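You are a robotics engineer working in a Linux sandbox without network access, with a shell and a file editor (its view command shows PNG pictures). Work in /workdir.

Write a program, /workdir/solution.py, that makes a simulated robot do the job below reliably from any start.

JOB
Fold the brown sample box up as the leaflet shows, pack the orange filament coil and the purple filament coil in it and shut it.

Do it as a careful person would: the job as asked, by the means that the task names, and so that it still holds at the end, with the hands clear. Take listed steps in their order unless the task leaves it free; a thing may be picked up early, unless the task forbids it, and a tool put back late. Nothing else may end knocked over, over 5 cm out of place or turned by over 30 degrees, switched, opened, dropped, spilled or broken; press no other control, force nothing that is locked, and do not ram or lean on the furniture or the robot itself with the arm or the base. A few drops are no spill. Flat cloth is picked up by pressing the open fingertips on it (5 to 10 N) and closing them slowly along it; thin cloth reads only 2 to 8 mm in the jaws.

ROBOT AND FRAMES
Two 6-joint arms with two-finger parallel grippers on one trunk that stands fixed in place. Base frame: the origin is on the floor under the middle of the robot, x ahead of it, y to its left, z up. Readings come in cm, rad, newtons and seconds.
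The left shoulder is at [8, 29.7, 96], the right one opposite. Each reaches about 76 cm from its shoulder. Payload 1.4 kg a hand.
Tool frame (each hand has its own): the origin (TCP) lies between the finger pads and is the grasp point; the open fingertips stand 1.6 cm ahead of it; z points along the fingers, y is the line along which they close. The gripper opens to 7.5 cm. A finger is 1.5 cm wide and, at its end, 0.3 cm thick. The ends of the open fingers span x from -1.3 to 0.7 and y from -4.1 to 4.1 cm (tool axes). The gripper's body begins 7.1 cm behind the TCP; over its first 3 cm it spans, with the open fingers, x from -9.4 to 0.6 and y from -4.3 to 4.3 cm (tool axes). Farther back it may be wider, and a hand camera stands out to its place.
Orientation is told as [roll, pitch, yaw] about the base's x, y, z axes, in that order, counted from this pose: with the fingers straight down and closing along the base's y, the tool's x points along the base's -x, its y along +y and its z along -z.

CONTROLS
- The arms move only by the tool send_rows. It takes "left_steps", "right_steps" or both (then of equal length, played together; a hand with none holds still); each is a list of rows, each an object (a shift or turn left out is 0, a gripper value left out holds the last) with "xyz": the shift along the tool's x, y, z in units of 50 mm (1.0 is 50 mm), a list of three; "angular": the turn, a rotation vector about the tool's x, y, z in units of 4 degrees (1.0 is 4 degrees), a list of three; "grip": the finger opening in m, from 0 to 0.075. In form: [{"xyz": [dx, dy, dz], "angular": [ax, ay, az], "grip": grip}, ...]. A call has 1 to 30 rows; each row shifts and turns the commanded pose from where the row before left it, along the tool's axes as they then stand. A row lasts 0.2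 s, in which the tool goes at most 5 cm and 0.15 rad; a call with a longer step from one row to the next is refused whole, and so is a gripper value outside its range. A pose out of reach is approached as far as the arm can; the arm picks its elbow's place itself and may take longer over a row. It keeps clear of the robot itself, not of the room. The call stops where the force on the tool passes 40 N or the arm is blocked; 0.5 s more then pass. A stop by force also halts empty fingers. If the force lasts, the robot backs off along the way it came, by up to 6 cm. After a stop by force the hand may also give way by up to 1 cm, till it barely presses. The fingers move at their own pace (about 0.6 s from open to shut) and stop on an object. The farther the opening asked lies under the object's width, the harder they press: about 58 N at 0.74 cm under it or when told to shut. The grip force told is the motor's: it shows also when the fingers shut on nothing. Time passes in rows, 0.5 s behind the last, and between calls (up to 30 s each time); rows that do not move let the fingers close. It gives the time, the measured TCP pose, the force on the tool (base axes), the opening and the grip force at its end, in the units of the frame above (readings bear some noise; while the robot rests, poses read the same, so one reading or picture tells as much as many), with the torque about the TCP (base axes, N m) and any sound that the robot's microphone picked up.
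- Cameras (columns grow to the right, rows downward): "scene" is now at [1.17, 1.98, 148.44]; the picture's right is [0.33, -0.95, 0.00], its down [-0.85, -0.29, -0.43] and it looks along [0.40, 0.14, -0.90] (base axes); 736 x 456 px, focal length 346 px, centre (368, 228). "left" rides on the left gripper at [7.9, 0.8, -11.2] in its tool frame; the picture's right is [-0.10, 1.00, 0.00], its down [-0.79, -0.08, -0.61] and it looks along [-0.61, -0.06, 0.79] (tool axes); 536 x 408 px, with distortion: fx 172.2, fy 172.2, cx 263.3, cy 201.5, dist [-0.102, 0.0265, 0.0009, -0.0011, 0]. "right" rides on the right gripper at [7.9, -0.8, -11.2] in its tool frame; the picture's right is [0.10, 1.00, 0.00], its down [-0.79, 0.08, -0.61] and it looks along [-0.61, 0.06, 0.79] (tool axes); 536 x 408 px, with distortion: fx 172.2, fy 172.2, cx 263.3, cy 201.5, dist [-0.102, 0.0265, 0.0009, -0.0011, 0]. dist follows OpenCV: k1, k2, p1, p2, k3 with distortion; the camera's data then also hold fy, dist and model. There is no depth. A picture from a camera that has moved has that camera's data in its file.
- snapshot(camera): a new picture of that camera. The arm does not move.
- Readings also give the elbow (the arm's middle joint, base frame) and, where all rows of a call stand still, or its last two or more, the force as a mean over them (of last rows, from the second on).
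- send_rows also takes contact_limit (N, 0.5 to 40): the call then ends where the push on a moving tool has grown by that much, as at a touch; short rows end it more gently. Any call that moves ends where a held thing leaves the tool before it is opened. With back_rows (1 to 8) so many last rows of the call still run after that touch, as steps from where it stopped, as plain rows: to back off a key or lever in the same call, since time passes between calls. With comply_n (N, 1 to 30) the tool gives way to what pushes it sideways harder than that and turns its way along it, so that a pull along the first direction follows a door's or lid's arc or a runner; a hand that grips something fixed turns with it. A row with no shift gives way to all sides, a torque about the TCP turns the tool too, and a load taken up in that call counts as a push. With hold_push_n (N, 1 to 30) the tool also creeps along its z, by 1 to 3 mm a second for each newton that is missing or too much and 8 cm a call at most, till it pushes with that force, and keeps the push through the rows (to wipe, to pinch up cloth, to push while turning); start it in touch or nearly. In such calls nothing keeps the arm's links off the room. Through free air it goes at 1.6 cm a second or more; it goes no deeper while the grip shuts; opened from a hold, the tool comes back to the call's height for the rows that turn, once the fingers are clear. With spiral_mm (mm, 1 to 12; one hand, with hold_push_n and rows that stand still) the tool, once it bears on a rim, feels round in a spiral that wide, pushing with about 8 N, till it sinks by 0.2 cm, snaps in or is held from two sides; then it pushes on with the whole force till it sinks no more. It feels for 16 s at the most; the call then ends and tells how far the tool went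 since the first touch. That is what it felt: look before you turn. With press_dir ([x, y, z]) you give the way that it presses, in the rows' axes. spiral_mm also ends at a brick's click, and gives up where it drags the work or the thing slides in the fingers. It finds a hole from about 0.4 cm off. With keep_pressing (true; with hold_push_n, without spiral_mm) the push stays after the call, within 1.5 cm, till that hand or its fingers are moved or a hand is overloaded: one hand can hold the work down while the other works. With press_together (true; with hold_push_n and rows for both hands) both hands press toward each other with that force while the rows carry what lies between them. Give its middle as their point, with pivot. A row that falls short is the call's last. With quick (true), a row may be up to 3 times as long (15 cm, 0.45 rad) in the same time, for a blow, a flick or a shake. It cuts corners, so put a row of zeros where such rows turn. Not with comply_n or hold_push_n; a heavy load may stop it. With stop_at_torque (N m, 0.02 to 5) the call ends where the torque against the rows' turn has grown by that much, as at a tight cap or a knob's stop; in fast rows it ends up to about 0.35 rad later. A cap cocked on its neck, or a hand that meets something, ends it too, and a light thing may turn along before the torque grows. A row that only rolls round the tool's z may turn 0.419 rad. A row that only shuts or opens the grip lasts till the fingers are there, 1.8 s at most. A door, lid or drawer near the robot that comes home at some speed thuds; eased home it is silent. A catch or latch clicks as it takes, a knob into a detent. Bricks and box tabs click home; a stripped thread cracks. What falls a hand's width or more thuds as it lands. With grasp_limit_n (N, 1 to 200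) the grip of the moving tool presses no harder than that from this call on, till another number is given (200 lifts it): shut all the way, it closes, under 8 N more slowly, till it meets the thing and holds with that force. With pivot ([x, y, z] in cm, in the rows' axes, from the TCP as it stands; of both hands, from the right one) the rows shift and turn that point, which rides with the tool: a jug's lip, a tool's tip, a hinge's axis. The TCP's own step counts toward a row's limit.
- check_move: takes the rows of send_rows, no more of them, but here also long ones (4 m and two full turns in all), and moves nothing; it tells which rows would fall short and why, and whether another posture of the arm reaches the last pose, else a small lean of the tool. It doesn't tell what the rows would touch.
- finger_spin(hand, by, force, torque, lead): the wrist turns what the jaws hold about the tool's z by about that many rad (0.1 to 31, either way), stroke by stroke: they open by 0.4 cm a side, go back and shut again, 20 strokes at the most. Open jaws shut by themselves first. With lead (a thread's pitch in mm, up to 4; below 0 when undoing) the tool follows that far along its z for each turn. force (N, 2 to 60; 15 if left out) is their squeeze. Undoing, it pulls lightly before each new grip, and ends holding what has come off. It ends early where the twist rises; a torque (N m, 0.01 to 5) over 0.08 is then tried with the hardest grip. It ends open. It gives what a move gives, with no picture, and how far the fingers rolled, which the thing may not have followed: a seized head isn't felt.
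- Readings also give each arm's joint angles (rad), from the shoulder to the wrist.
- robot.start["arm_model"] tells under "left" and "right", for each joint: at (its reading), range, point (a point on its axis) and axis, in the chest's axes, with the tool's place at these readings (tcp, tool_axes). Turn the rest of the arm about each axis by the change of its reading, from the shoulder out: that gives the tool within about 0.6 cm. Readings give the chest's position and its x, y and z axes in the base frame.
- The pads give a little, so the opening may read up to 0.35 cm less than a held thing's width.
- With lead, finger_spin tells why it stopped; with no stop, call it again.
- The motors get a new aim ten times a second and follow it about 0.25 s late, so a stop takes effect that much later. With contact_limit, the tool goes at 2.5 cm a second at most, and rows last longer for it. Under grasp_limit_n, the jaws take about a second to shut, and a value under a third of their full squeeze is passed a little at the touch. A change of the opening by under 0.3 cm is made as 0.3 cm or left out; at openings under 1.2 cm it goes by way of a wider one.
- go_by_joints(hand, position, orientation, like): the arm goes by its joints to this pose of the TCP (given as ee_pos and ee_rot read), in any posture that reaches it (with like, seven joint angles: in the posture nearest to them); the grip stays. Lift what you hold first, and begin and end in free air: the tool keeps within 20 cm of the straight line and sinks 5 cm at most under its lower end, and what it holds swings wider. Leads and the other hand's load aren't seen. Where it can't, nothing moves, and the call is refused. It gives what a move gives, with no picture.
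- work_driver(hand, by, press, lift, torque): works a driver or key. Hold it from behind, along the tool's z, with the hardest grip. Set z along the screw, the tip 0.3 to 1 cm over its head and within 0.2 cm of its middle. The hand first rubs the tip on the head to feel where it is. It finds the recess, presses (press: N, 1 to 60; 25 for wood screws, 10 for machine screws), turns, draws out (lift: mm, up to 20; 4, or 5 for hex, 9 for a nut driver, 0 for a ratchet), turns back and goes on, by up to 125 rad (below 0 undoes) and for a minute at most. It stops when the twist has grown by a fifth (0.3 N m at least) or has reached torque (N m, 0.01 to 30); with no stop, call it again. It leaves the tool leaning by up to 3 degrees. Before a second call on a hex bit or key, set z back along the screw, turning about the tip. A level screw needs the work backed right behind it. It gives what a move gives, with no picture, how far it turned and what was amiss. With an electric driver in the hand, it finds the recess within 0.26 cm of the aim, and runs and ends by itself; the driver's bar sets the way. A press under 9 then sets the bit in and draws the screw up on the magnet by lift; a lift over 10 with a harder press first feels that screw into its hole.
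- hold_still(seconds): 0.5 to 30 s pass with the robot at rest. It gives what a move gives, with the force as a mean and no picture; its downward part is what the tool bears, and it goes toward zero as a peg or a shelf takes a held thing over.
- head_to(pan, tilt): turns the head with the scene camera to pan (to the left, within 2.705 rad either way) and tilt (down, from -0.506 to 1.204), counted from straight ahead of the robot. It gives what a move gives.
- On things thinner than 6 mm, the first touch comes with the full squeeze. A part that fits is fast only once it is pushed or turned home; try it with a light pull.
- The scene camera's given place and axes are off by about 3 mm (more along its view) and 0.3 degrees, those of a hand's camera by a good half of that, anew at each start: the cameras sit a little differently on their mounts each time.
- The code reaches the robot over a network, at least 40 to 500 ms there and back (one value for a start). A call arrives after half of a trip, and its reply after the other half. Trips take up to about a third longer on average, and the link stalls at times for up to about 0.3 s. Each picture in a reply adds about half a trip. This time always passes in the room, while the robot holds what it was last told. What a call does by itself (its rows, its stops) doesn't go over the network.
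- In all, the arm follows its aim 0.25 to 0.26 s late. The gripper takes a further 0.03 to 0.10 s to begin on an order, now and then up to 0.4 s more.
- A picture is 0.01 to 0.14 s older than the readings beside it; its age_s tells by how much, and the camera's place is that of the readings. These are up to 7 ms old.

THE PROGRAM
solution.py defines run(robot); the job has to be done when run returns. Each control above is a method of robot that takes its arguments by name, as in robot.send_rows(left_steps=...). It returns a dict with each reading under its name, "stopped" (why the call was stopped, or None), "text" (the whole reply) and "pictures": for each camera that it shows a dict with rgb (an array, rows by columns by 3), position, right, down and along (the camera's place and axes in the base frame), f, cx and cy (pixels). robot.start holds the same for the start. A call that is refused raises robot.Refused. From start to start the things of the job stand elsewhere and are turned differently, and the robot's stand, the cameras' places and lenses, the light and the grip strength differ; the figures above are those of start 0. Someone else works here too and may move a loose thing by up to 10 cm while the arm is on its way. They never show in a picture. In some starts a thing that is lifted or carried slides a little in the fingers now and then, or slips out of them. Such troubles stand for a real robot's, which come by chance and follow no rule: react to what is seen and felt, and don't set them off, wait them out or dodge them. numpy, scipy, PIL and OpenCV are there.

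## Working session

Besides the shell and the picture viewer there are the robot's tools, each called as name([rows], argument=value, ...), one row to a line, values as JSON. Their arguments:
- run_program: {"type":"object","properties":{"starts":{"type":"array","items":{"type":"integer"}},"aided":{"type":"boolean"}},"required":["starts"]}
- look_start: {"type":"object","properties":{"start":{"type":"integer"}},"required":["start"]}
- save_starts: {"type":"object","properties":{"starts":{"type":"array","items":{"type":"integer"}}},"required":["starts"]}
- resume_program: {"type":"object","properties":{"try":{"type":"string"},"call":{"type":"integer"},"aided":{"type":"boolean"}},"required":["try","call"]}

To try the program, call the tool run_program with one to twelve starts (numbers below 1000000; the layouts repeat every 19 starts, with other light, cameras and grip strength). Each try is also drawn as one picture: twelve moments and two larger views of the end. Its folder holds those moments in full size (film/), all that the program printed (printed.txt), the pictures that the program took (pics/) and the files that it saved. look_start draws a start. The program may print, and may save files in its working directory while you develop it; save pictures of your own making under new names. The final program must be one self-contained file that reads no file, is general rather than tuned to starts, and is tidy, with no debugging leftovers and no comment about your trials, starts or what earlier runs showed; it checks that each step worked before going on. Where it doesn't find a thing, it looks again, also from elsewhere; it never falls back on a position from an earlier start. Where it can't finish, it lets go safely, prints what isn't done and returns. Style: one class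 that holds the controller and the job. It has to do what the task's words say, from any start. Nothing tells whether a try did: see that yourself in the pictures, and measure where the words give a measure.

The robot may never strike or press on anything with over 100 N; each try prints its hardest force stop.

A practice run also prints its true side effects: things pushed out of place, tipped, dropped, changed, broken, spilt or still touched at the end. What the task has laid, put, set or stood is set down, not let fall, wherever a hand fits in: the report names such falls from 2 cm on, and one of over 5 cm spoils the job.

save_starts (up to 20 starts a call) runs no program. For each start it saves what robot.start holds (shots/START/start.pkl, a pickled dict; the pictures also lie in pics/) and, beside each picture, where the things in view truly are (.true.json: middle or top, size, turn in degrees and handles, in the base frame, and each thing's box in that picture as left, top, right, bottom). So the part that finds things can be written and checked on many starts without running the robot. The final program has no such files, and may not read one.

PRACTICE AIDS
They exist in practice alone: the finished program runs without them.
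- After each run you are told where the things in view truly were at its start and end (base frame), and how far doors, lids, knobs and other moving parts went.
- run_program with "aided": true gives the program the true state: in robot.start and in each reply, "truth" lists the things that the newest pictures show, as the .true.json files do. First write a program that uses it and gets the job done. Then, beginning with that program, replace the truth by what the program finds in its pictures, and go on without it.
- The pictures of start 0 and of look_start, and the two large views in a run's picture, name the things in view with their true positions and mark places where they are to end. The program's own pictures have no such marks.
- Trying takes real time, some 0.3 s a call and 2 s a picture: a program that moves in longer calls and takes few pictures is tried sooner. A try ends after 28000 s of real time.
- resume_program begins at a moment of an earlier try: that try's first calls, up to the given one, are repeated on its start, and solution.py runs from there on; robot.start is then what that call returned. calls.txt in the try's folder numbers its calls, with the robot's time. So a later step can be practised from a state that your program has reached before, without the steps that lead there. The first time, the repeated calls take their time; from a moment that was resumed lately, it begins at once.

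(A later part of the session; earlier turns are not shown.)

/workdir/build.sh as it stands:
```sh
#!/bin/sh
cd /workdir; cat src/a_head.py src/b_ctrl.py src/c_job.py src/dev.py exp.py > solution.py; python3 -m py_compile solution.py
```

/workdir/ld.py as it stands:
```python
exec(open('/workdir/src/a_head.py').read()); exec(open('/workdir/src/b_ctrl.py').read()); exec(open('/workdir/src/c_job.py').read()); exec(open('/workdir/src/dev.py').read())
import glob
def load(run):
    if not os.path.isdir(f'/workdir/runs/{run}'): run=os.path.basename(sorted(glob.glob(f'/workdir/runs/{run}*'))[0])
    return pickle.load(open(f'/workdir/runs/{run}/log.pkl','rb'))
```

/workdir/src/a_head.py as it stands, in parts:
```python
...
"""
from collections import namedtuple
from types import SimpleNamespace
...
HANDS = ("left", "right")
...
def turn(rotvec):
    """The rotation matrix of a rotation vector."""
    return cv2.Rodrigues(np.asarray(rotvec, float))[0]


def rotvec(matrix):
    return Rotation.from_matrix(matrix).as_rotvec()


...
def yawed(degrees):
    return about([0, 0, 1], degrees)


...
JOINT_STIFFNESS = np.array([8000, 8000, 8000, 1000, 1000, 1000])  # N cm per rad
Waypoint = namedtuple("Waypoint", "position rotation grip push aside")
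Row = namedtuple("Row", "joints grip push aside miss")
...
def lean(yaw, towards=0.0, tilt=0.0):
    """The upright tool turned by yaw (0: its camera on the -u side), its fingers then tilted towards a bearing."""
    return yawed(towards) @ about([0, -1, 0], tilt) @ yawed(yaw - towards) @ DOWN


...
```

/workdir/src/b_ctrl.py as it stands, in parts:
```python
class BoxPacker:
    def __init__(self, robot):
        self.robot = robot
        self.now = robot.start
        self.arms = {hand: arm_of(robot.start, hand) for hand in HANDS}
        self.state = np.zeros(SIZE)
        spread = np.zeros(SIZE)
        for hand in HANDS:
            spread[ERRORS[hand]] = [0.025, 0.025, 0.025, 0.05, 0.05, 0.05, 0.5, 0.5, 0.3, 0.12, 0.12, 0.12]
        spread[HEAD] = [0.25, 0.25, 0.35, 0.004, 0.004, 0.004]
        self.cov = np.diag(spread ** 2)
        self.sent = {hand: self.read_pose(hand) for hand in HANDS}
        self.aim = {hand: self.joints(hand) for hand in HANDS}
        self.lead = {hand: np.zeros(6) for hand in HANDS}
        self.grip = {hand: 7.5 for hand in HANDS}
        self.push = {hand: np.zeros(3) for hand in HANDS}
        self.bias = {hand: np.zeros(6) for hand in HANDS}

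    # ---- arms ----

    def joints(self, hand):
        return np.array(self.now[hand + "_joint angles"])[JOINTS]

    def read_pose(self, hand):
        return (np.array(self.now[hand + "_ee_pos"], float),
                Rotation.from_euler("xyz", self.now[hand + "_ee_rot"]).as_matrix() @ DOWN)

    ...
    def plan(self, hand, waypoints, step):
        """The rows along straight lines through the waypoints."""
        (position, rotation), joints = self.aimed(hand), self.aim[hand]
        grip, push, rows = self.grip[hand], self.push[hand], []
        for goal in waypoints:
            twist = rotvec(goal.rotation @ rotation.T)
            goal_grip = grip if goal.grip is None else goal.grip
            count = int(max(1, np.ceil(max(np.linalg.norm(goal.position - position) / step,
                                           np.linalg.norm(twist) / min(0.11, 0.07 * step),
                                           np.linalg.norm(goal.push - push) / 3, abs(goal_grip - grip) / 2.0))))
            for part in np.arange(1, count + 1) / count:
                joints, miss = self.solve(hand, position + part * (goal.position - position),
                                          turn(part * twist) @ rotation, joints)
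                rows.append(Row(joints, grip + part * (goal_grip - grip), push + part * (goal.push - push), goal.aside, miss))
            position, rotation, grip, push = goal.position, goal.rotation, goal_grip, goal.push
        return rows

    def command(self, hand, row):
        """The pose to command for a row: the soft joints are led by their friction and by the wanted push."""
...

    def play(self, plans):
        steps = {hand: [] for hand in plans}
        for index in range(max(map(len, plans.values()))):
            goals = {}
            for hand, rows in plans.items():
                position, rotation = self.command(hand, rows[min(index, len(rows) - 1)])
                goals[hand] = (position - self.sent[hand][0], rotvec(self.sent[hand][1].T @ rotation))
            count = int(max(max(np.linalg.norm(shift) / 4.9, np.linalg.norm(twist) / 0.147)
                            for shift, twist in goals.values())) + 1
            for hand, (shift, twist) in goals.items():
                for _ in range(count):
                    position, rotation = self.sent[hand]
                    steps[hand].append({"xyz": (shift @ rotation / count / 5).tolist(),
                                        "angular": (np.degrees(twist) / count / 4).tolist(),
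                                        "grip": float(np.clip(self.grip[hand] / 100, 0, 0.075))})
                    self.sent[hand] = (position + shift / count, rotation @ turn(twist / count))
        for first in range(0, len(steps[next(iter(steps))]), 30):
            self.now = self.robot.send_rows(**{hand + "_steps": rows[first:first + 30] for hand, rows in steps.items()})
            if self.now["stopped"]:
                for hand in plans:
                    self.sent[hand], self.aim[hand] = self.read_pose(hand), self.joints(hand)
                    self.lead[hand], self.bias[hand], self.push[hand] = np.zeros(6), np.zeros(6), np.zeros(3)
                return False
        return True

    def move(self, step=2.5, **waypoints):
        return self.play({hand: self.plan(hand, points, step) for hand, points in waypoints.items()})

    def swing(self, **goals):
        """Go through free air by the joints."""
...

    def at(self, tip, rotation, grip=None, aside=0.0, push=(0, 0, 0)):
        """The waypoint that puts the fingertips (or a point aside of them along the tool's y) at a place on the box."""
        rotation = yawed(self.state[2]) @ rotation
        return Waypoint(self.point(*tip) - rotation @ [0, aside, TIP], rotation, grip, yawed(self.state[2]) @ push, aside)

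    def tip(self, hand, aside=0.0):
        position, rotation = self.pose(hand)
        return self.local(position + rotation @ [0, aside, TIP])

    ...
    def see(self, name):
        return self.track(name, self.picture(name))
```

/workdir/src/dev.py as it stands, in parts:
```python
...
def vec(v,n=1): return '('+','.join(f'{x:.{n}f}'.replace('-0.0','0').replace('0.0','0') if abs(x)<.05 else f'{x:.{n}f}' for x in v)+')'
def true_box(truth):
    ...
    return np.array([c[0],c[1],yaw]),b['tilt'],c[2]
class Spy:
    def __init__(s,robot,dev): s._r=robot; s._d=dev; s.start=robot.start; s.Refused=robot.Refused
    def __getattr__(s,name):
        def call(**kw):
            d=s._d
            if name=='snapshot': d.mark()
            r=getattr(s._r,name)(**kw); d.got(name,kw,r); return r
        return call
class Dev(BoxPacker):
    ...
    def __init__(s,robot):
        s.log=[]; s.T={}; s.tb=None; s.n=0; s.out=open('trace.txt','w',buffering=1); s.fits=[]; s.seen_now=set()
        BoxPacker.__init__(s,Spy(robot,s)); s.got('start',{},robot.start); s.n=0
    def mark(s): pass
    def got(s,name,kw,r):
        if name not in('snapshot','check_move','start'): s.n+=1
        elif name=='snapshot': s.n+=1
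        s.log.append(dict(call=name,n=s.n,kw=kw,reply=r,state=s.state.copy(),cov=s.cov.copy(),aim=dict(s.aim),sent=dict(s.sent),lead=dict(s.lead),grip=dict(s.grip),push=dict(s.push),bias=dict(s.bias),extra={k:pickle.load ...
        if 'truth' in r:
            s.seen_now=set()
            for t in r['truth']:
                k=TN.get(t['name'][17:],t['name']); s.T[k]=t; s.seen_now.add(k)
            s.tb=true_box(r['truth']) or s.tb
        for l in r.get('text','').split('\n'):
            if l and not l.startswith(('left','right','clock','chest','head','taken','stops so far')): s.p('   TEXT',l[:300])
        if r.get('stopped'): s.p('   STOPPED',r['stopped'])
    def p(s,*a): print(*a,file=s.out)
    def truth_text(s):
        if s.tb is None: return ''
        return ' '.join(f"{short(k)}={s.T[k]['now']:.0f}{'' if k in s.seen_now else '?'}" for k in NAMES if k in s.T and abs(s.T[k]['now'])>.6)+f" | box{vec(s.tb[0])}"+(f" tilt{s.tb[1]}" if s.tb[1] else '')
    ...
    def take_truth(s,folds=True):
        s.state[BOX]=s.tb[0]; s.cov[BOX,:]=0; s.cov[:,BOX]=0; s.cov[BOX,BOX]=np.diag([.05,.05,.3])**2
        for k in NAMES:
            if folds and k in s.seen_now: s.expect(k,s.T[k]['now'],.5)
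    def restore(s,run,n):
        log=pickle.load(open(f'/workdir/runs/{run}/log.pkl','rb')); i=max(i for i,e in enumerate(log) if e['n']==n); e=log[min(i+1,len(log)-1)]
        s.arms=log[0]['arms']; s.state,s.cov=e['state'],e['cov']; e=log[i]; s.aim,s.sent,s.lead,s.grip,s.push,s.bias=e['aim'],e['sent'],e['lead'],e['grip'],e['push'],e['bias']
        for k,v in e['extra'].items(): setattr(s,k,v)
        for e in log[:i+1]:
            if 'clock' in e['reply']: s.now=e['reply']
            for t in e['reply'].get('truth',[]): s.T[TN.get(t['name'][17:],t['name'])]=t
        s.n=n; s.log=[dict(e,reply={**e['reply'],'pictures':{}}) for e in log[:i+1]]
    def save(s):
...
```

```bash
cd /workdir; python3 - <<'E'
s=open('src/b_ctrl.py').read()
a=s.index('    def play(self'); b=s.index('    def move(self')
s=s[:a]+'''    def play(self, plans, **options):
        """Send the rows; tells whether all of them ran."""
        steps = {hand: [] for hand in plans}
        history = []
        for index in range(max(map(len, plans.values()))):
            goals = {}
            for hand, rows in plans.items():
                position, rotation = self.command(hand, rows[min(index, len(rows) - 1)])
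                goals[hand] = (position - self.sent[hand][0], rotvec(self.sent[hand][1].T @ rotation))
            count = int(max(max(np.linalg.norm(shift) / 4.9, np.linalg.norm(twist) / 0.147)
                            for shift, twist in goals.values())) + 1
            for _ in range(count):
                for hand, (shift, twist) in goals.items():
                    position, rotation = self.sent[hand]
                    steps[hand].append({"xyz": (shift @ rotation / count / 5).tolist(),
                                        "angular": (np.degrees(twist) / count / 4).tolist(),
                                        "grip": float(np.clip(self.grip[hand] / 100, 0, 0.075))})
                    self.sent[hand] = (position + shift / count, rotation @ turn(twist / count))
                history.append(dict(self.sent))
        for first in range(0, len(history), 30):
            self.now = self.robot.send_rows(**{hand + "_steps": rows[first:first + 30] for hand, rows in steps.items()},
                                            **options)
            short = re.search(r"as far as the arm can: rows? (\\d+)", self.now["text"])
            if short or self.now["stopped"]:
                for hand in plans:
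                    self.sent[hand] = self.read_pose(hand) if self.now["stopped"] else history[first + int(short[1]) - 1][hand]
                    self.aim[hand], self.unsure[hand] = self.joints(hand), True
                    self.lead[hand], self.bias[hand], self.push[hand] = np.zeros(6), np.zeros(6), np.zeros(3)
                return False
        return True

    def anchor(self, hand):
        """In free air: command the present pose anew, so that the commanded pose is known again."""
        position, rotation = self.read_pose(hand)
        self.now = self.robot.go_by_joints(hand=hand, position=position.tolist(), orientation=self.now[hand + "_ee_rot"],
                                           like=self.now[hand + "_joint angles"])
        self.sent[hand], self.aim[hand], self.unsure[hand] = (position, rotation), self.joints(hand), False
        self.lead[hand], self.bias[hand], self.push[hand] = np.zeros(6), np.zeros(6), np.zeros(3)

'''+s[b:]
s=s.replace('''    def move(self, step=2.5, **waypoints):
        return self.play({hand: self.plan(hand, points, step) for hand, points in waypoints.items()})
''','''    def move(self, step=2.5, left=None, right=None, **options):
        return self.play({hand: self.plan(hand, points, step) for hand, points in zip(HANDS, (left, right)) if points},
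                         **options)
''')
s=s.replace('''        self.bias = {hand: np.zeros(6) for hand in HANDS}
''','''        self.bias = {hand: np.zeros(6) for hand in HANDS}
        self.unsure = {hand: False for hand in HANDS}
''')
s=s.replace('''            count = int(max(1, np.ceil(max(np.linalg.norm(goal.position - position) / step,''','''            step = goal.step or step
            count = int(max(1, np.ceil(max(np.linalg.norm(goal.position - position) / step,''')
s=s.replace("def at(self, tip, rotation, grip=None, aside=0.0, push=(0, 0, 0)):","def at(self, tip, rotation, grip=None, aside=0.0, push=(0, 0, 0), step=None):")
s=s.replace("yawed(self.state[2]) @ push, aside)","yawed(self.state[2]) @ push,\n                        aside, step)")
open('src/b_ctrl.py','w').write(s)
s=open('src/a_head.py').read()
s=s.replace("from collections","import re\nfrom collections").replace('"position rotation grip push aside")','"position rotation grip push aside step")')
open('src/a_head.py','w').write(s)
s=open('src/dev.py').read()
s=s.replace("if l and not l.startswith(('left','right','clock','chest','head','taken','stops so far')): s.p('   TEXT',l[:300])","if l and not l.startswith(('left_','right_','left joints','right joints','clock','chest','head','taken','stops so far')): s.p('   TEXT',l.replace('out of reach, approached as far as the arm can','OOR').replace('the commanded pose is now the measured one','CMD=MEAS')[:260])")
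s=s.replace("        if r.get('stopped'): s.p('   STOPPED',r['stopped'])\n","")
open('src/dev.py','w').write(s)
E
cat > exp.py <<'E'
def calib(d):
    d.take_truth()
    for k in range(2):
        d.swing(left=d.at((-3,12+3*k,10-4*k),lean(-10-40*k,-30,15+20*k),0),right=d.at((-3,-12,10-4*k),lean(50+40*k,60,25+15*k),0))
        d.see('left'); d.see('right')
def rest(d,t=2):
    d.now=d.robot.hold_still(seconds=t); d.p('   REST',d.truth_text())
def experiment(d):
    calib(d); d.see('scene')
    RR=lean(90,80,35)
    H=lambda w:d.at((2,-6-(.3-w)*-.5,w),RR,0)
    R=lean(-90,0,5); aside=-3.75*np.sign(R[2,1])
    A=lambda u,w,push=(0,0,0),step=None:d.at((u,6.5,w),R,7.5,aside,push,step)
    d.swing(right=H(3),left=A(-14.2,4)); d.move(step=1,right=[H(.3),H(-1.4)],left=[A(-14.2,1)]); d.see('left'); d.see('scene')
    for N in (2,3.5,5):
        d.take_truth()
        d.move(step=.6,left=[A(-14.1,-.3)])
        d.move(step=.6,left=[A(-13.45,-.3,(N/2,0,0)),A(-13.45,-.3,(N,0,0)),A(-13.45,.5,(N,0,0),.15),A(-13.1,2,(N,0,0),.4),A(-12.3,3.2,(N*.7,0,0),.4)])
        d.move(step=.6,left=[A(-10.5,3.2)]); d.see('scene')
        if d.T['side',-1]['now']>12: break
        d.move(left=[A(-14.2,3)]); d.anchor('left'); d.move(left=[A(-14.2,1)])
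    else:
        # pinch
        d.take_truth()
        def P(roll,w,g,u=-6.7):
            R=lean(-90,0,roll); return d.at((u,6.5,w),R,g,-np.sign(aside)*g/2)
        d.move(step=.8,left=[P(4,2,7.5),P(3,.3,7.5),P(2.3,-1,7.5)]); d.p('   outer',vec(d.tip('left',aside)),'inner',vec(d.tip('left',-aside)))
        d.move(left=[P(2.3,-1,7.5)._replace(grip=0)],grasp_limit_n=6); rest(d,1); g=d.now['left_finger_gap']
        for roll in(-4,-10,-18,-26):
            d.move(step=.8,left=[P(roll,-1,g)._replace(grip=0)]); d.p('   outer',vec(d.tip('left',aside)),'inner',vec(d.tip('left',-aside)))
        d.see('left'); d.see('scene'); return
    d.see('left')
    d.move(step=.6,left=[A(-13,2)]); rest(d)
    for u,w in((-9,3),(-7.8,3),(-6.8,3),(-5.5,3),(-4,2.5)):
        d.move(step=.6,left=[A(u-1,3),A(u,w)])
        d.move(step=.6,left=[A(u-1,3),A(u-4.5,3)]); rest(d)
    d.see('left'); d.see('scene'); rest(d,30)
E
./build.sh
```

```text
(no output)
```

run_program(starts=[18], aided=true)

```text
start 18: the program ran to its end; ended at 73 s after 41 calls; force stops 0; side effects: sample box is still touched; picture: runs/008_start18/film.png
truly, at the start (base frame, cm): brown sample box middle [40.6, 9.7, 74.1], turned 4.0 degrees; orange filament coil middle [24.6, -18.2, 74.8], turned -127.0 degrees; brown sample box inside top [40.6, 9.9, 74.3], turned 4.0 degrees; purple filament coil middle [56.6, -15.0, 74.8], turned 155.0 degrees; brown sample box back wall middle [39.8, 20.8, 74.1], turned to -0.0 degrees (shut 90.0, open 0.0); brown sample box left back ear middle [29.3, 19.6, 74.1], turned to 0.0 degrees (shut 90.0, open 0.0); brown sample box left side middle [30.1, 8.9, 74.1], turned to -0.0 degrees (shut 90.0, open 0.0); brown sample box lid middle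 [38.9, 31.3, 74.1], turned to 0.0 degrees (shut 90.0, open 0.0); brown sample box left lid wing middle [29.5, 30.9, 74.1], turned to 0.0 degrees (shut 90.0, open 0.0); brown sample box right back ear middle [50.3, 21.3, 74.1], turned to 0.0 degrees (shut 90.0, open 0.0); brown sample box right side middle [51.2, 10.5, 74.1], turned to -0.0 degrees (shut 90.0, open 0.0); brown sample box front wall middle [41.5, -1.3, 74.1], turned to -0.0 degrees (shut 90.0, open 0.0); brown sample box left front ear middle [31.0, -1.8, 74.1], turned to -0.0 degrees (shut 90.0, open 0.0); brown sample box right lid wing middle [48.3, 32.4, 74.1], turned to 0.0 degrees (shut 90.0, open 0.0); brown sample box wall top middle [41.7, -4.5, 74.1], turned to -0.0 degrees (shut 90.0, open 0.0); brown sample box right front ear middle [52.0, -0.2, 74.1], turned to -0.0 degrees (shut 90.0, open 0.0)
truly, at the end (base frame, cm): brown sample box middle [43.0, 11.7, 74.1], turned 3.0 degrees; orange filament coil middle [24.6, -18.2, 74.8], turned -127.0 degrees; brown sample box inside top [43.0, 11.9, 74.3], turned 3.0 degrees; purple filament coil middle [56.6, -15.0, 74.8], turned 155.0 degrees; brown sample box front wall middle [43.6, 0.6, 74.2], turned to 0.7 degrees (shut 90.0, open 0.0); brown sample box left back ear middle [31.8, 21.8, 74.2], turned to 0.1 degrees (shut 90.0, open 0.0); brown sample box left side middle [32.4, 11.1, 74.2], turned to 0.0 degrees (shut 90.0, open 0.0); brown sample box wall top middle [43.8, -2.6, 74.2], turned to 0.0 degrees (shut 90.0, open 0.0); brown sample box right front ear middle [54.2, 1.6, 74.2], turned to 0.8 degrees (shut 90.0, open 0.0); brown sample box back wall middle [42.3, 22.8, 74.2], turned to 0.0 degrees (shut 90.0, open 0.0);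 brown sample box inner wall middle [44.0, -5.8, 74.3], turned to -0.0 degrees (shut 90.0, open 0.0); brown sample box right side middle [53.5, 12.3, 74.2], turned to 0.3 degrees (shut 90.0, open 0.0); brown sample box left front ear middle [33.1, 0.3, 74.2], turned to 0.2 degrees (shut 90.0, open 0.0); brown sample box left lid wing middle [32.3, 33.1, 74.2], turned to 0.0 degrees (shut 90.0, open 0.0); brown sample box lid middle [41.7, 33.3, 74.2], turned to -0.0 degrees (shut 90.0, open 0.0); brown sample box right back ear middle [52.9, 23.0, 74.2], turned to 0.4 degrees (shut 90.0, open 0.0)
truly, parts that move: brown sample box back wall turns from 90 (shut) to 0 (open) degrees: -0 at the start, -0 to 0.1 on the way, 0 at the end; brown sample box left back ear turns from 90 (shut) to 0 (open) degrees: 0 at the start, 0 to 0.1 on the way, 0.1 at the end; brown sample box left side turns from 90 (shut) to 0 (open) degrees: -0 at the start, -0 to 8.3 on the way, 0 at the end; brown sample box lid turns from 90 (shut) to 0 (open) degrees: 0 at the start, -0.1 to 0 on the way, -0 at the end; brown sample box left lid wing turns from 90 (shut) to 0 (open) degrees: 0 at the start, 0 to 0.1 on the way, 0 at the end; brown sample box right back ear turns from 90 (shut) to 0 (open) degrees: 0 at the start, 0 to 0.4 on the way, 0.4 at the end; brown sample box right side turns from 90 (shut) to 0 (open) degrees: -0 at the start, -0 to 0.3 on the way, 0.3 at the end; brown sample box front wall turns from 90 (shut) to 0 (open) degrees: -0 at the start, -0 to 0.7 on the way, 0.7 at the end
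```

```bash
cd /workdir; cat runs/008_start18/trace.txt | cut -c1-200 | tail -n +8
```

```text
#8 t=11 R(2.1,-7.3,3.0) d(-0.3,0.2,0.2) F(-6,-1,1) g0.0 L(-10.2,6.2,4.3) d(0,0.1,-0.1) F(-3,3,1) g7.5  | box(40.6,9.7,4.5)
#9 t=13 L(-14.2,6.5,1.0) d(0.2,0.2,-0.3) F(1,-0,2) g7.5 R(2.0,-5.2,-1.4) d(1.0,0.2,2.2) F(-7,-7,12) g0.0  | box(40.9,10.5,5.8)
#10 see left share 0.69 (0.2s) est  (40.6,9.7,4.4) TRUE  | box(41.0,10.6,6.0)
#11 see scene share 0.24 (0.1s) est  (40.6,9.7,4.4) TRUE  | box(41.0,10.6,6.0)
#12 t=15 L(-14.1,6.5,-0.3) d(-0.1,-0.1,0.3) F(-3,-3,14) g7.5  | box(41.0,10.6,6.0)
#13 t=19 L(-12.3,6.5,3.2) d(0.9,-0.1,0.1) F(-0,-0,-3) g7.5  | box(41.3,10.9,5.1)
#14 t=20 L(-10.5,6.5,3.2) d(-0.4,0.1,-0.1) F(-4,2,1) g7.5  | box(41.3,10.9,5.1)
#15 see scene share 0.56 (0.1s) est  (41.0,10.6,5.5) TRUE  | box(41.3,10.9,5.1)
#16 t=22 L(-14.2,6.5,3.0) d(-0.2,-0.3,-0.2) F(3,-2,-2) g7.5  | box(41.3,10.9,5.1)
#18 t=23 L(-14.2,6.5,1.0) d(-0.4,0.6,-0.2) F(1,-1,1) g7.5  | box(41.3,10.9,4.9)
#19 t=24 L(-14.1,6.5,-0.3) d(-0.3,0.2,0.3) F(-4,-1,12) g7.5  | box(41.3,10.9,5.1)
#20 t=28 L(-12.3,6.5,3.2) d(1.4,-0.5,0.2) F(-0,-0,-4) g7.5 Sn=1 | box(42.0,11.3,3.5)
#21 t=30 L(-10.5,6.5,3.2) d(-0.5,0.1,0) F(-4,2,1) g7.5 Sn=1 | box(42.0,11.3,3.5)
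#22 see scene share 0.36 (0.1s) est  (41.3,10.9,4.9) TRUE Sn=1 | box(42.0,11.3,3.5)
#23 t=31 L(-14.2,6.5,3.0) d(-0.3,-0.1,-0.2) F(3,-1,-2) g7.5 Sn=1 | box(42.0,11.3,3.5)
#25 t=33 L(-14.2,6.5,1.0) d(-0.4,0.6,-0.4) F(0,0,0) g7.5 Sn=1 | box(42.0,11.3,3.6)
#26 t=34 L(-14.1,6.5,-0.3) d(-0.8,0.1,0.3) F(-5,-0,12) g7.5 Sn=1 | box(42.0,11.3,3.6)
#27 t=38 L(-12.3,6.5,3.2) d(2.1,-0.8,0.2) F(-2,-0,-3) g7.5 front=1 EfF=1 | box(43.1,11.5,2.4)
#28 t=39 L(-10.5,6.5,3.2) d(-0.4,-0.1,0) F(-4,2,1) g7.5 front=1 EfF=1 | box(43.1,11.6,2.4)
#29 see scene share 0.29 (0.1s) est  (42.0,11.3,3.6) TRUE front=1 EfF=1 | box(43.1,11.6,2.4)
#30 t=41 L(-14.2,6.5,3.0) d(-0.2,-0.4,-0.3) F(4,-3,-2) g7.5 front=1 EfF=1 | box(43.1,11.6,2.4)
#32 t=42 L(-14.2,6.5,1.0) d(-0.3,0.4,-0.3) F(0,-0,1) g7.5 front=1 EfF=1 | box(43.1,11.6,2.4)
#33 t=44 L(-6.7,6.5,-1.0) d(0.1,-0.5,1.2) F(-7,1,16) g7.5 front=1 EfF=1 | box(43.1,11.6,2.2)
   outer (-14.1,6.1,-0.1) inner (-6.6,6.0,0.2)
#34 t=65 L(-6.7,6.5,-1.0) d(0.1,-0.5,1.2) F(-7,2,16) g6.4 front=1 EfF=1 | box(43.1,11.6,2.7)
   REST front=1 EfF=1 | box(43.1,11.6,2.7)
#36 t=68 L(-6.7,6.5,-1.0) d(-0.5,-0.4,1.2) F(-6,-1,12) g6.3 front=1 Sn=8 EfF=1 | box(43.1,11.6,2.7)
   outer (-14.0,6.2,0.8) inner (-6.5,6.1,0.2)
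#37 t=69 L(-6.7,6.5,-1.0) d(-0.1,-0.4,1.1) F(-3,-0,10) g5.3 front=1 EfF=1 | box(43.1,11.7,2.7)
   outer (-13.6,6.2,1.4) inner (-6.2,6.1,0)
#38 t=71 L(-6.7,6.5,-1.0) d(0.6,-0.4,0.8) F(-3,1,7) g3.1 front=1 EfF=1 | box(43.0,11.7,3.1)
   outer (-12.7,6.2,1.9) inner (-5.6,6.1,-0.3)
   TEXT the left forearm leant on something, up to 8 N
#39 t=72 L(-6.7,6.5,-1.0) d(0.4,-0.5,0.3) F(-6,2,3) g0.9 front=1 EfF=1 | box(43.0,11.7,3.5)
   outer (-12.5,6.2,2.2) inner (-5.7,6.0,-1.0)
#40 see left share 0.60 (0.1s) est  (43.1,11.6,2.7) TRUE front=1 EfF=1 | box(43.0,11.7,3.5)
#41 see scene share 0.56 (0.1s) est  (43.0,11.6,2.9) TRUE front=1 EfF=1 | box(43.0,11.7,3.5)
```

```bash
cd /workdir; cat > exp.py <<'E'
def calib(d):
    d.take_truth()
    for k in range(2):
        d.swing(left=d.at((-3,12+3*k,10-4*k),lean(-10-40*k,-30,15+20*k),0))
        d.see('left')
def rest(d,t=2):
    d.now=d.robot.hold_still(seconds=t); d.p('   REST',d.truth_text())
def experiment(d):
    calib(d); d.see('scene')
    def P(roll,w,g,u=-6.7,grip=None,step=None):
        R=lean(-90,0,roll); return d.at((u,0,w),R,g if grip is None else grip,g/2,step=step)
    def tips():
        g=d.now['left_finger_gap']; d.p('   outer',vec(d.tip('left',-g/2),2),'inner',vec(d.tip('left',g/2),2),'grip',d.now['left_grip_force'],'Sn',d.T['side',-1]['now'])
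    d.swing(left=P(4,3,7.5)); d.see('left')
    for N,w,rolls in((8,-1.2,(-25,)),(14,-2,(-25,)),(14,-2,(-3,-6,-9,-12,-15,-20,-25)),(22,-2.8,(-25,))):
        d.p('TRY',N,w,rolls)
        d.take_truth()
        d.move(step=.8,left=[P(4,2,7.5),P(3.5,.3,7.5),P(3,w,7.5)]); tips()
        d.move(left=[P(3,w,7.5)._replace(grip=0)],grasp_limit_n=N) if 0 else d.play({'left':[Row(d.aim['left'],0,np.zeros(3),3.75,0)]},grasp_limit_n=N)
        tips(); g=d.now['left_finger_gap']
        for roll in rolls:
            d.move(step=1.5,left=[P(roll,w,g,grip=0)]); tips()
            if d.T['side',-1]['now']<2 and roll<-5: break
        d.see('left')
        if d.T['side',-1]['now']>12: break
        d.move(left=[P(-10,3,g,grip=0),P(4,3,7.5)]); d.anchor('left')
    d.see('scene')
E
./build.sh; python3 -c "
exec(open('ld.py').read())
print(lean(-90,0,4).round(2))
for e in load('008'):
    for t in e['reply'].get('truth',[]):
        if t['name'].endswith('left side') and t['now']>.05: print(e['n'],t['now'],end='; ')"
```

```text
[[-0.    1.    0.07]
 [ 1.    0.    0.  ]
 [-0.    0.07 -1.  ]]
20 1.3; 21 1.3; 22 1.3; 23 1.3; 24 1.3; 25 1.3; 26 1.3; 27 0.1; 28 0.1; 29 0.1; 30 0.1; 31 0.1; 32 0.1; 33 0.1; 34 0.6; 35 0.6; 36 8.3; 
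```

run_program(starts=[18], aided=true)

```text
start 18: the program ran to its end; ended at 59 s after 33 calls; force stops 0; side effects: sample box left side is still touched; picture: runs/009_start18/film.png
truly, at the start (base frame, cm): brown sample box middle [40.6, 9.7, 74.1], turned 4.0 degrees; orange filament coil middle [24.6, -18.2, 74.8], turned -127.0 degrees; brown sample box inside top [40.6, 9.9, 74.3], turned 4.0 degrees; purple filament coil middle [56.6, -15.0, 74.8], turned 155.0 degrees; brown sample box back wall middle [39.8, 20.8, 74.1], turned to -0.0 degrees (shut 90.0, open 0.0); brown sample box left back ear middle [29.3, 19.6, 74.1], turned to 0.0 degrees (shut 90.0, open 0.0); brown sample box left side middle [30.1, 8.9, 74.1], turned to -0.0 degrees (shut 90.0, open 0.0); brown sample box lid middle [38.9, 31.3, 74.1], turned to 0.0 degrees (shut 90.0, open 0.0); brown sample box left lid wing middle [29.5, 30.9, 74.1], turned to 0.0 degrees (shut 90.0, open 0.0); brown sample box right back ear middle [50.3, 21.3, 74.1], turned to 0.0 degrees (shut 90.0, open 0.0); brown sample box right side middle [51.2, 10.5, 74.1], turned to -0.0 degrees (shut 90.0, open 0.0); brown sample box front wall middle [41.5, -1.3, 74.1], turned to -0.0 degrees (shut 90.0, open 0.0); brown sample box left front ear middle [31.0, -1.8, 74.1], turned to -0.0 degrees (shut 90.0, open 0.0); brown sample box right lid wing middle [48.3, 32.4, 74.1], turned to 0.0 degrees (shut 90.0, open 0.0); brown sample box wall top middle [41.7, -4.5, 74.1], turned to -0.0 degrees (shut 90.0, open 0.0); brown sample box right front ear middle [52.0, -0.2, 74.1], turned to -0.0 degrees (shut 90.0, open 0.0)
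truly, at the end (base frame, cm): brown sample box middle [38.0, 9.3, 74.1], turned 3.0 degrees; orange filament coil middle [24.6, -18.2, 74.8], turned -127.0 degrees; brown sample box inside top [38.0, 9.5, 74.3], turned 3.0 degrees; purple filament coil middle [56.6, -15.0, 74.8], turned 155.0 degrees; brown sample box left side middle [27.9, 8.8, 75.7], turned to 32.3 degrees (shut 90.0, open 0.0); brown sample box left back ear middle [27.3, 19.5, 75.7], turned to 0.1 degrees (shut 90.0, open 0.0); brown sample box left front ear middle [28.4, -2.0, 75.7], turned to 0.1 degrees (shut 90.0, open 0.0); brown sample box back wall middle [37.4, 20.3, 74.2], turned to 0.1 degrees (shut 90.0, open 0.0); brown sample box front wall middle [38.5, -1.8, 74.2], turned to 0.0 degrees (shut 90.0, open 0.0); brown sample box wall top middle [38.7, -5.0, 74.2], turned to -0.0 degrees (shut 90.0, open 0.0); brown sample box right side middle [48.5, 9.8, 74.2], turned to 0.0 degrees (shut 90.0, open 0.0); brown sample box inner wall middle [38.9, -8.2, 74.2], turned to -0.0 degrees (shut 90.0, open 0.0); brown sample box left lid wing middle [27.4, 30.7, 74.2], turned to 0.1 degrees (shut 90.0, open 0.0); brown sample box right back ear middle [48.0, 20.6, 74.2], turned to 0.0 degrees (shut 90.0, open 0.0); brown sample box right front ear middle [49.1, -0.9, 74.2], turned to 0.0 degrees (shut 90.0, open 0.0); brown sample box lid middle [36.9, 30.9, 74.2], turned to -0.1 degrees (shut 90.0, open 0.0)
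truly, parts that move: brown sample box back wall turns from 90 (shut) to 0 (open) degrees: -0 at the start, -0 to 0.1 on the way, 0.1 at the end; brown sample box left back ear turns from 90 (shut) to 0 (open) degrees: 0 at the start, 0 to 0.1 on the way, 0.1 at the end; brown sample box left side turns from 90 (shut) to 0 (open) degrees: -0 at the start, -0 to 32.3 on the way, 32.3 at the end; brown sample box lid turns from 90 (shut) to 0 (open) degrees: 0 at the start, -0.1 to 0 on the way, -0.1 at the end; brown sample box left lid wing turns from 90 (shut) to 0 (open) degrees: 0 at the start, 0 to 0.1 on the way, 0.1 at the end; brown sample box right back ear turns from 90 (shut) to 0 (open) degrees: 0 at the start, 0 to 0 on the way, 0 at the end; brown sample box right side turns from 90 (shut) to 0 (open) degrees: -0 at the start, -0 to -0 on the way, 0 at the end; brown sample box front wall turns from 90 (shut) to 0 (open) degrees: -0 at the start, -0 to 0.1 on the way, 0 at the end
```

```bash
cd /workdir; cat runs/009_start18/trace.txt | cut -c1-200 | tail -n +6
```

```text
#6 t=9 L(-10.2,-0.4,2.7) d(0.1,0.2,-0.1) F(-3,3,1) g7.5  | box(40.6,9.7,4.5)
#7 see left share 0.66 (0.1s) est  (40.6,9.7,4.4) TRUE  | box(40.6,9.7,4.5)
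TRY 8 -1.2 (-25,)
#8 t=11 L(-6.7,0,-1.2) d(0.1,0.2,1.8) F(-2,4,19) g7.5  | box(40.6,9.7,4.5)
   outer (-14.08,0.30,0.12) inner (-6.62,0.20,0.61) grip 0.0 Sn -0.0
#9 t=17 L(-6.7,0,-1.2) d(-0.5,0.3,1.5) F(-4,2,20) g5.4  | box(40.4,9.7,4.4)
   outer (-13.63,0.41,05) inner (-8.20,0.32,0.26) grip 5.6 Sn 0.1
#10 t=19 L(-6.6,0,-1.2) d(-0.6,0.3,1.3) F(-2,3,8) g3.9  | box(40.4,9.7,4.5)
   outer (-11.48,0.19,2.18) inner (-7.97,0.25,0.45) grip 0.0 Sn 0.0
#11 see left share 0.53 (0.1s) est  (40.6,9.7,4.4) TRUE  | box(40.4,9.7,4.5)
#12 t=21 L(-6.7,0,3.0) d(-0.2,0.3,-0.3) F(3,-3,-2) g7.5  | box(40.0,9.6,4.0)
TRY 14 -2 (-25,)
#14 t=24 L(-6.7,0,-2.0) d(-0.1,-0.2,2.4) F(-2,3,25) g7.5  | box(40.0,9.6,4.0)
   outer (-14.34,-0.07,04) inner (-6.86,-0.24,0.38) grip 0.0 Sn 0.0
#15 t=30 L(-6.7,0,-2.0) d(-0.4,-0.2,2.2) F(-3,1,24) g6.2  | box(39.5,9.5,4.0)
   outer (-13.92,01,00) inner (-7.77,-0.16,0.21) grip 8.7 Sn 0.1
#16 t=31 L(-6.6,0,-2.0) d(-0.4,-0.2,2.1) F(-3,2,10) g4.8  | box(39.5,9.5,4.0)
   outer (-11.92,-0.33,2.45) inner (-7.63,-0.25,0.37) grip 0.0 Sn 0.2
#17 see left share 0.54 (0.1s) est  (40.0,9.6,4.0) TRUE  | box(39.4,9.5,4.0)
#18 t=34 L(-6.7,0,3.0) d(-0.2,0.2,-0.3) F(3,-3,-2) g7.5  | box(39.2,9.5,3.6)
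TRY 14 -2 (-3, -6, -9, -12, -15, -20, -25)
#20 t=37 L(-6.7,0,-2.0) d(-0.2,-0.2,2.4) F(-1,3,26) g7.5  | box(39.2,9.5,3.6)
   outer (-14.36,-0.15,01) inner (-6.91,-0.18,0.36) grip 0.0 Sn 0.2
#21 t=42 L(-6.7,0,-2.0) d(-0.4,-0.2,2.2) F(-4,1,25) g6.0  | box(38.8,9.4,3.3)
   outer (-13.81,-0.10,00) inner (-7.83,-0.17,0.22) grip 11.9 Sn 0.2
#22 t=43 L(-6.6,0,-2.0) d(-1.1,-0.1,2.2) F(-7,-0,18) g6.0 Sn=7 | box(38.8,9.4,3.4)
   outer (-13.66,05,0.66) inner (-7.72,-0.11,0.23) grip 10.2 Sn 7.1
#23 t=44 L(-6.7,0,-2.0) d(-1.0,-0.2,2.3) F(-8,0,17) g5.9 Sn=11 | box(38.8,9.4,3.4)
   outer (-13.54,-0.15,1.05) inner (-7.65,-0.21,0.29) grip 9.1 Sn 10.6
#24 t=45 L(-6.7,0,-2.0) d(-1.0,-0.2,2.3) F(-7,1,16) g5.9 Sn=14 | box(38.8,9.4,3.4)
   outer (-13.50,-0.17,1.40) inner (-7.65,-0.24,0.33) grip 8.6 Sn 13.9
#25 t=46 L(-6.7,0,-2.0) d(-0.7,-0.2,2.1) F(-4,1,13) g4.4 Sn=1 | box(38.7,9.4,3.1)
   outer (-12.36,-0.20,1.38) inner (-8.09,-0.22,0.33) grip 0.0 Sn 1.4
#26 see left share 0.58 (0.1s) est  (39.2,9.5,3.7) TRUE Sn=1 | box(38.7,9.4,3.1)
#27 t=48 L(-6.7,0,3.0) d(0,0.2,-0.2) F(3,-5,-3) g7.5 Sn=1 | box(38.5,9.3,3.1)
TRY 22 -2.8 (-25,)
#29 t=52 L(-6.7,0,-2.8) d(-0.3,-0.1,2.9) F(-2,1,32) g7.5 Sn=1 | box(38.5,9.3,3.1)
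   outer (-14.46,00,-0.15) inner (-6.99,-0.08,0.14) grip 0.1 Sn 1.4
#30 t=57 L(-6.7,0,-2.8) d(-0.5,-0.1,2.9) F(-7,0,32) g5.8 Sn=1 | box(38.0,9.3,2.9)
   outer (-13.86,01,-0.09) inner (-8.11,-0.11,0.10) grip 18.4 Sn 1.4
#31 t=59 L(-6.6,0,-2.8) d(-1.2,0,3.0) F(-4,1,14) g5.4 Sn=32 | box(38.0,9.3,2.9)
   outer (-12.75,-0.08,2.82) inner (-7.95,-0.07,0.30) grip 18.3 Sn 32.1
#32 see left share 0.35 (0.1s) est  (38.5,9.3,3.1) TRUE Sn=32 | box(38.0,9.3,2.9)
#33 see scene share 0.47 (0.1s) est  (38.4,9.3,3.2) TRUE Sn=32 | box(38.0,9.3,2.9)
```

```bash
cd /workdir; python3 - <<'E'
s=open('src/dev.py').read()
s=s.replace("""        BoxPacker.__init__(s,Spy(robot,s)); s.got('start',{},robot.start); s.n=0
""","""        spy=Spy(robot,s)
        if RESUME:
            log=pickle.load(open(f'/workdir/runs/{RESUME[0]}/log.pkl','rb')); spy.start={**log[0]['reply'],**robot.start}; spy.start['chest position']=log[0]['reply']['chest position']
        BoxPacker.__init__(s,spy); s.got('start',{},spy.start); s.n=0
        if RESUME: s.restore(log,RESUME[1]); s.p('RESUMED',RESUME,'ee diff',[vec(np.subtract(robot.start[h+'_ee_pos'],s.now[h+'_ee_pos']),2) for h in HANDS if h+'_ee_pos' in robot.start]); s.got('start',{},robot.start)
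""")
s=s.replace("""    def restore(s,run,n):
        log=pickle.load(open(f'/workdir/runs/{run}/log.pkl','rb')); i=max""","""    def restore(s,log,n):
        i=max""")
s=s.replace("s.log=[dict(e,reply={**e['reply'],'pictures':{}}) for e in log[:i+1]]","s.log=[dict(e,reply={**e['reply'],'pictures':{}}) for e in log[:i+1]]; s.tb=true_box(list(s.T.values()))")
s=s.replace("class Spy:","RESUME=None\nclass Spy:")
open('src/dev.py','w').write(s)
E
cat > exp.py <<'E'
RESUME=('009_start18',31)
def rest(d,t=2):
    d.now=d.robot.hold_still(seconds=t); d.p('   REST',d.truth_text())
def experiment(d):
    u0=d.tip('left',2.7)[0]
    def P(roll,w,g,u=u0+.3,grip=None,step=None):
        R=lean(-90,0,roll); return d.at((u,0,w),R,g if grip is None else grip,g/2,step=step)
    def tips():
        g=d.now['left_finger_gap']; d.p('   outer',vec(d.tip('left',-g/2),2),'inner',vec(d.tip('left',g/2),2),'grip',d.now['left_grip_force'],'Sn',d.T['side',-1]['now'])
    def go(*w,step=1,**k): d.move(step=step,left=list(w),**k); tips()
    go(P(-38,-2.2,5.4,u=-6.9,grip=0))
    d.grip['left']=5.4
    go(P(-30,-1.2,7.5,u=-6.9)); rest(d); d.see('left')
    go(P(-2,-1.2,7.5,u=-6.9))
    for g in(6,5,4,3,2,1): go(P(-2,-1.2,g,u=-6.9))
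    go(P(-2,-1.2,4,u=-6.9)); rest(d)
    for roll in(-5,-15,-25):
        go(P(roll,-1.2,4,u=-7),P(roll,-1.2,.8,u=-7.1),P(roll,-1.2,.8,u=-7.1,grip=0)); go(P(roll,-1.2,.8,u=-7.1,grip=.8),P(0,-1,5,u=-6)); rest(d); d.see('scene')
    rest(d,20)
    d.take_truth()
    go(P(0,3,5,u=-5.2),P(0,3,0,u=-7.65)); rest(d,1)
    go(P(0,10,0,u=-7.65)); rest(d,1); d.see('scene'); d.see('left')
    d.p(d.T['brown sample box'])
    go(P(0,3,0,u=-7.65)); go(P(0,3,5,u=-5.2),P(0,9,5,u=-5.2)); d.see('scene')
E
./build.sh
```

```text
(no output)
```

resume_program(try="009_start18", call=31, aided=true)

```text
start 18: the program ran to its end; ended at 139 s after 35 calls; force stops 0; side effects: none; picture: runs/010_start18/film.png
truly, at the start (base frame, cm): brown sample box middle [40.6, 9.7, 74.1], turned 4.0 degrees; orange filament coil middle [24.6, -18.2, 74.8], turned -127.0 degrees; brown sample box inside top [40.6, 9.9, 74.3], turned 4.0 degrees; purple filament coil middle [56.6, -15.0, 74.8], turned 155.0 degrees; brown sample box back wall middle [39.8, 20.8, 74.1], turned to -0.0 degrees (shut 90.0, open 0.0); brown sample box left back ear middle [29.3, 19.6, 74.1], turned to 0.0 degrees (shut 90.0, open 0.0); brown sample box left side middle [30.1, 8.9, 74.1], turned to -0.0 degrees (shut 90.0, open 0.0); brown sample box lid middle [38.9, 31.3, 74.1], turned to 0.0 degrees (shut 90.0, open 0.0); brown sample box left lid wing middle [29.5, 30.9, 74.1], turned to 0.0 degrees (shut 90.0, open 0.0); brown sample box right back ear middle [50.3, 21.3, 74.1], turned to 0.0 degrees (shut 90.0, open 0.0); brown sample box right side middle [51.2, 10.5, 74.1], turned to -0.0 degrees (shut 90.0, open 0.0); brown sample box front wall middle [41.5, -1.3, 74.1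], turned to -0.0 degrees (shut 90.0, open 0.0); brown sample box left front ear middle [31.0, -1.8, 74.1], turned to -0.0 degrees (shut 90.0, open 0.0); brown sample box right lid wing middle [48.3, 32.4, 74.1], turned to 0.0 degrees (shut 90.0, open 0.0); brown sample box wall top middle [41.7, -4.5, 74.1], turned to -0.0 degrees (shut 90.0, open 0.0); brown sample box right front ear middle [52.0, -0.2, 74.1], turned to -0.0 degrees (shut 90.0, open 0.0)
truly, at the end (base frame, cm): brown sample box middle [41.6, 10.7, 74.2], turned 4.0 degrees; orange filament coil middle [24.6, -18.2, 74.8], turned -127.0 degrees; brown sample box inside top [41.6, 10.8, 74.3], turned 4.0 degrees; purple filament coil middle [56.6, -15.0, 74.8], turned 155.0 degrees; brown sample box left side middle [31.2, 9.9, 75.0], turned to 17.5 degrees (shut 90.0, open 0.0); brown sample box left back ear middle [30.4, 20.6, 75.0], turned to 0.1 degrees (shut 90.0, open 0.0); brown sample box left front ear middle [32.0, -0.9, 75.0], turned to 0.2 degrees (shut 90.0, open 0.0); brown sample box back wall middle [40.7, 21.7, 74.2], turned to -0.2 degrees (shut 90.0, open 0.0); brown sample box front wall middle [42.4, -0.4, 74.2], turned to 0.1 degrees (shut 90.0, open 0.0); brown sample box wall top middle [42.7, -3.6, 74.2], turned to -0.1 degrees (shut 90.0, open 0.0); brown sample box right side middle [52.1, 11.5, 74.2], turned to 0.3 degrees (shut 90.0, open 0.0); brown sample box inner wall middle [42.9, -6.8, 74.2], turned to -0.0 degrees (shut 90.0, open 0.0); brown sample box left lid wing middle [30.5, 31.9, 74.2], turned to 1.4 degrees (shut 90.0, open 0.0); brown sample box right back ear middle [51.3, 22.2, 74.2], turned to 0.0 degrees (shut 90.0, open 0.0); brown sample box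 right front ear middle [52.9, 0.8, 74.2], turned to 0.1 degrees (shut 90.0, open 0.0); brown sample box lid middle [39.9, 32.2, 74.1], turned to 0.1 degrees (shut 90.0, open 0.0)
truly, parts that move: brown sample box back wall turns from 90 (shut) to 0 (open) degrees: -0 at the start, -0.2 to 2.1 on the way, -0.2 at the end; brown sample box left back ear turns from 90 (shut) to 0 (open) degrees: 0 at the start, 0 to 0.1 on the way, 0.1 at the end; brown sample box left side turns from 90 (shut) to 0 (open) degrees: -0 at the start, -0 to 32.1 on the way, 17.5 at the end; brown sample box lid turns from 90 (shut) to 0 (open) degrees: 0 at the start, -0.1 to 0.6 on the way, 0.1 at the end; brown sample box left lid wing turns from 90 (shut) to 0 (open) degrees: 0 at the start, 0 to 1.4 on the way, 1.4 at the end; brown sample box right back ear turns from 90 (shut) to 0 (open) degrees: 0 at the start, 0 to 0 on the way, 0 at the end; brown sample box right side turns from 90 (shut) to 0 (open) degrees: -0 at the start, -0 to 0.3 on the way, 0.3 at the end; brown sample box front wall turns from 90 (shut) to 0 (open) degrees: -0 at the start, -0 to 1.1 on the way, 0.1 at the end
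```

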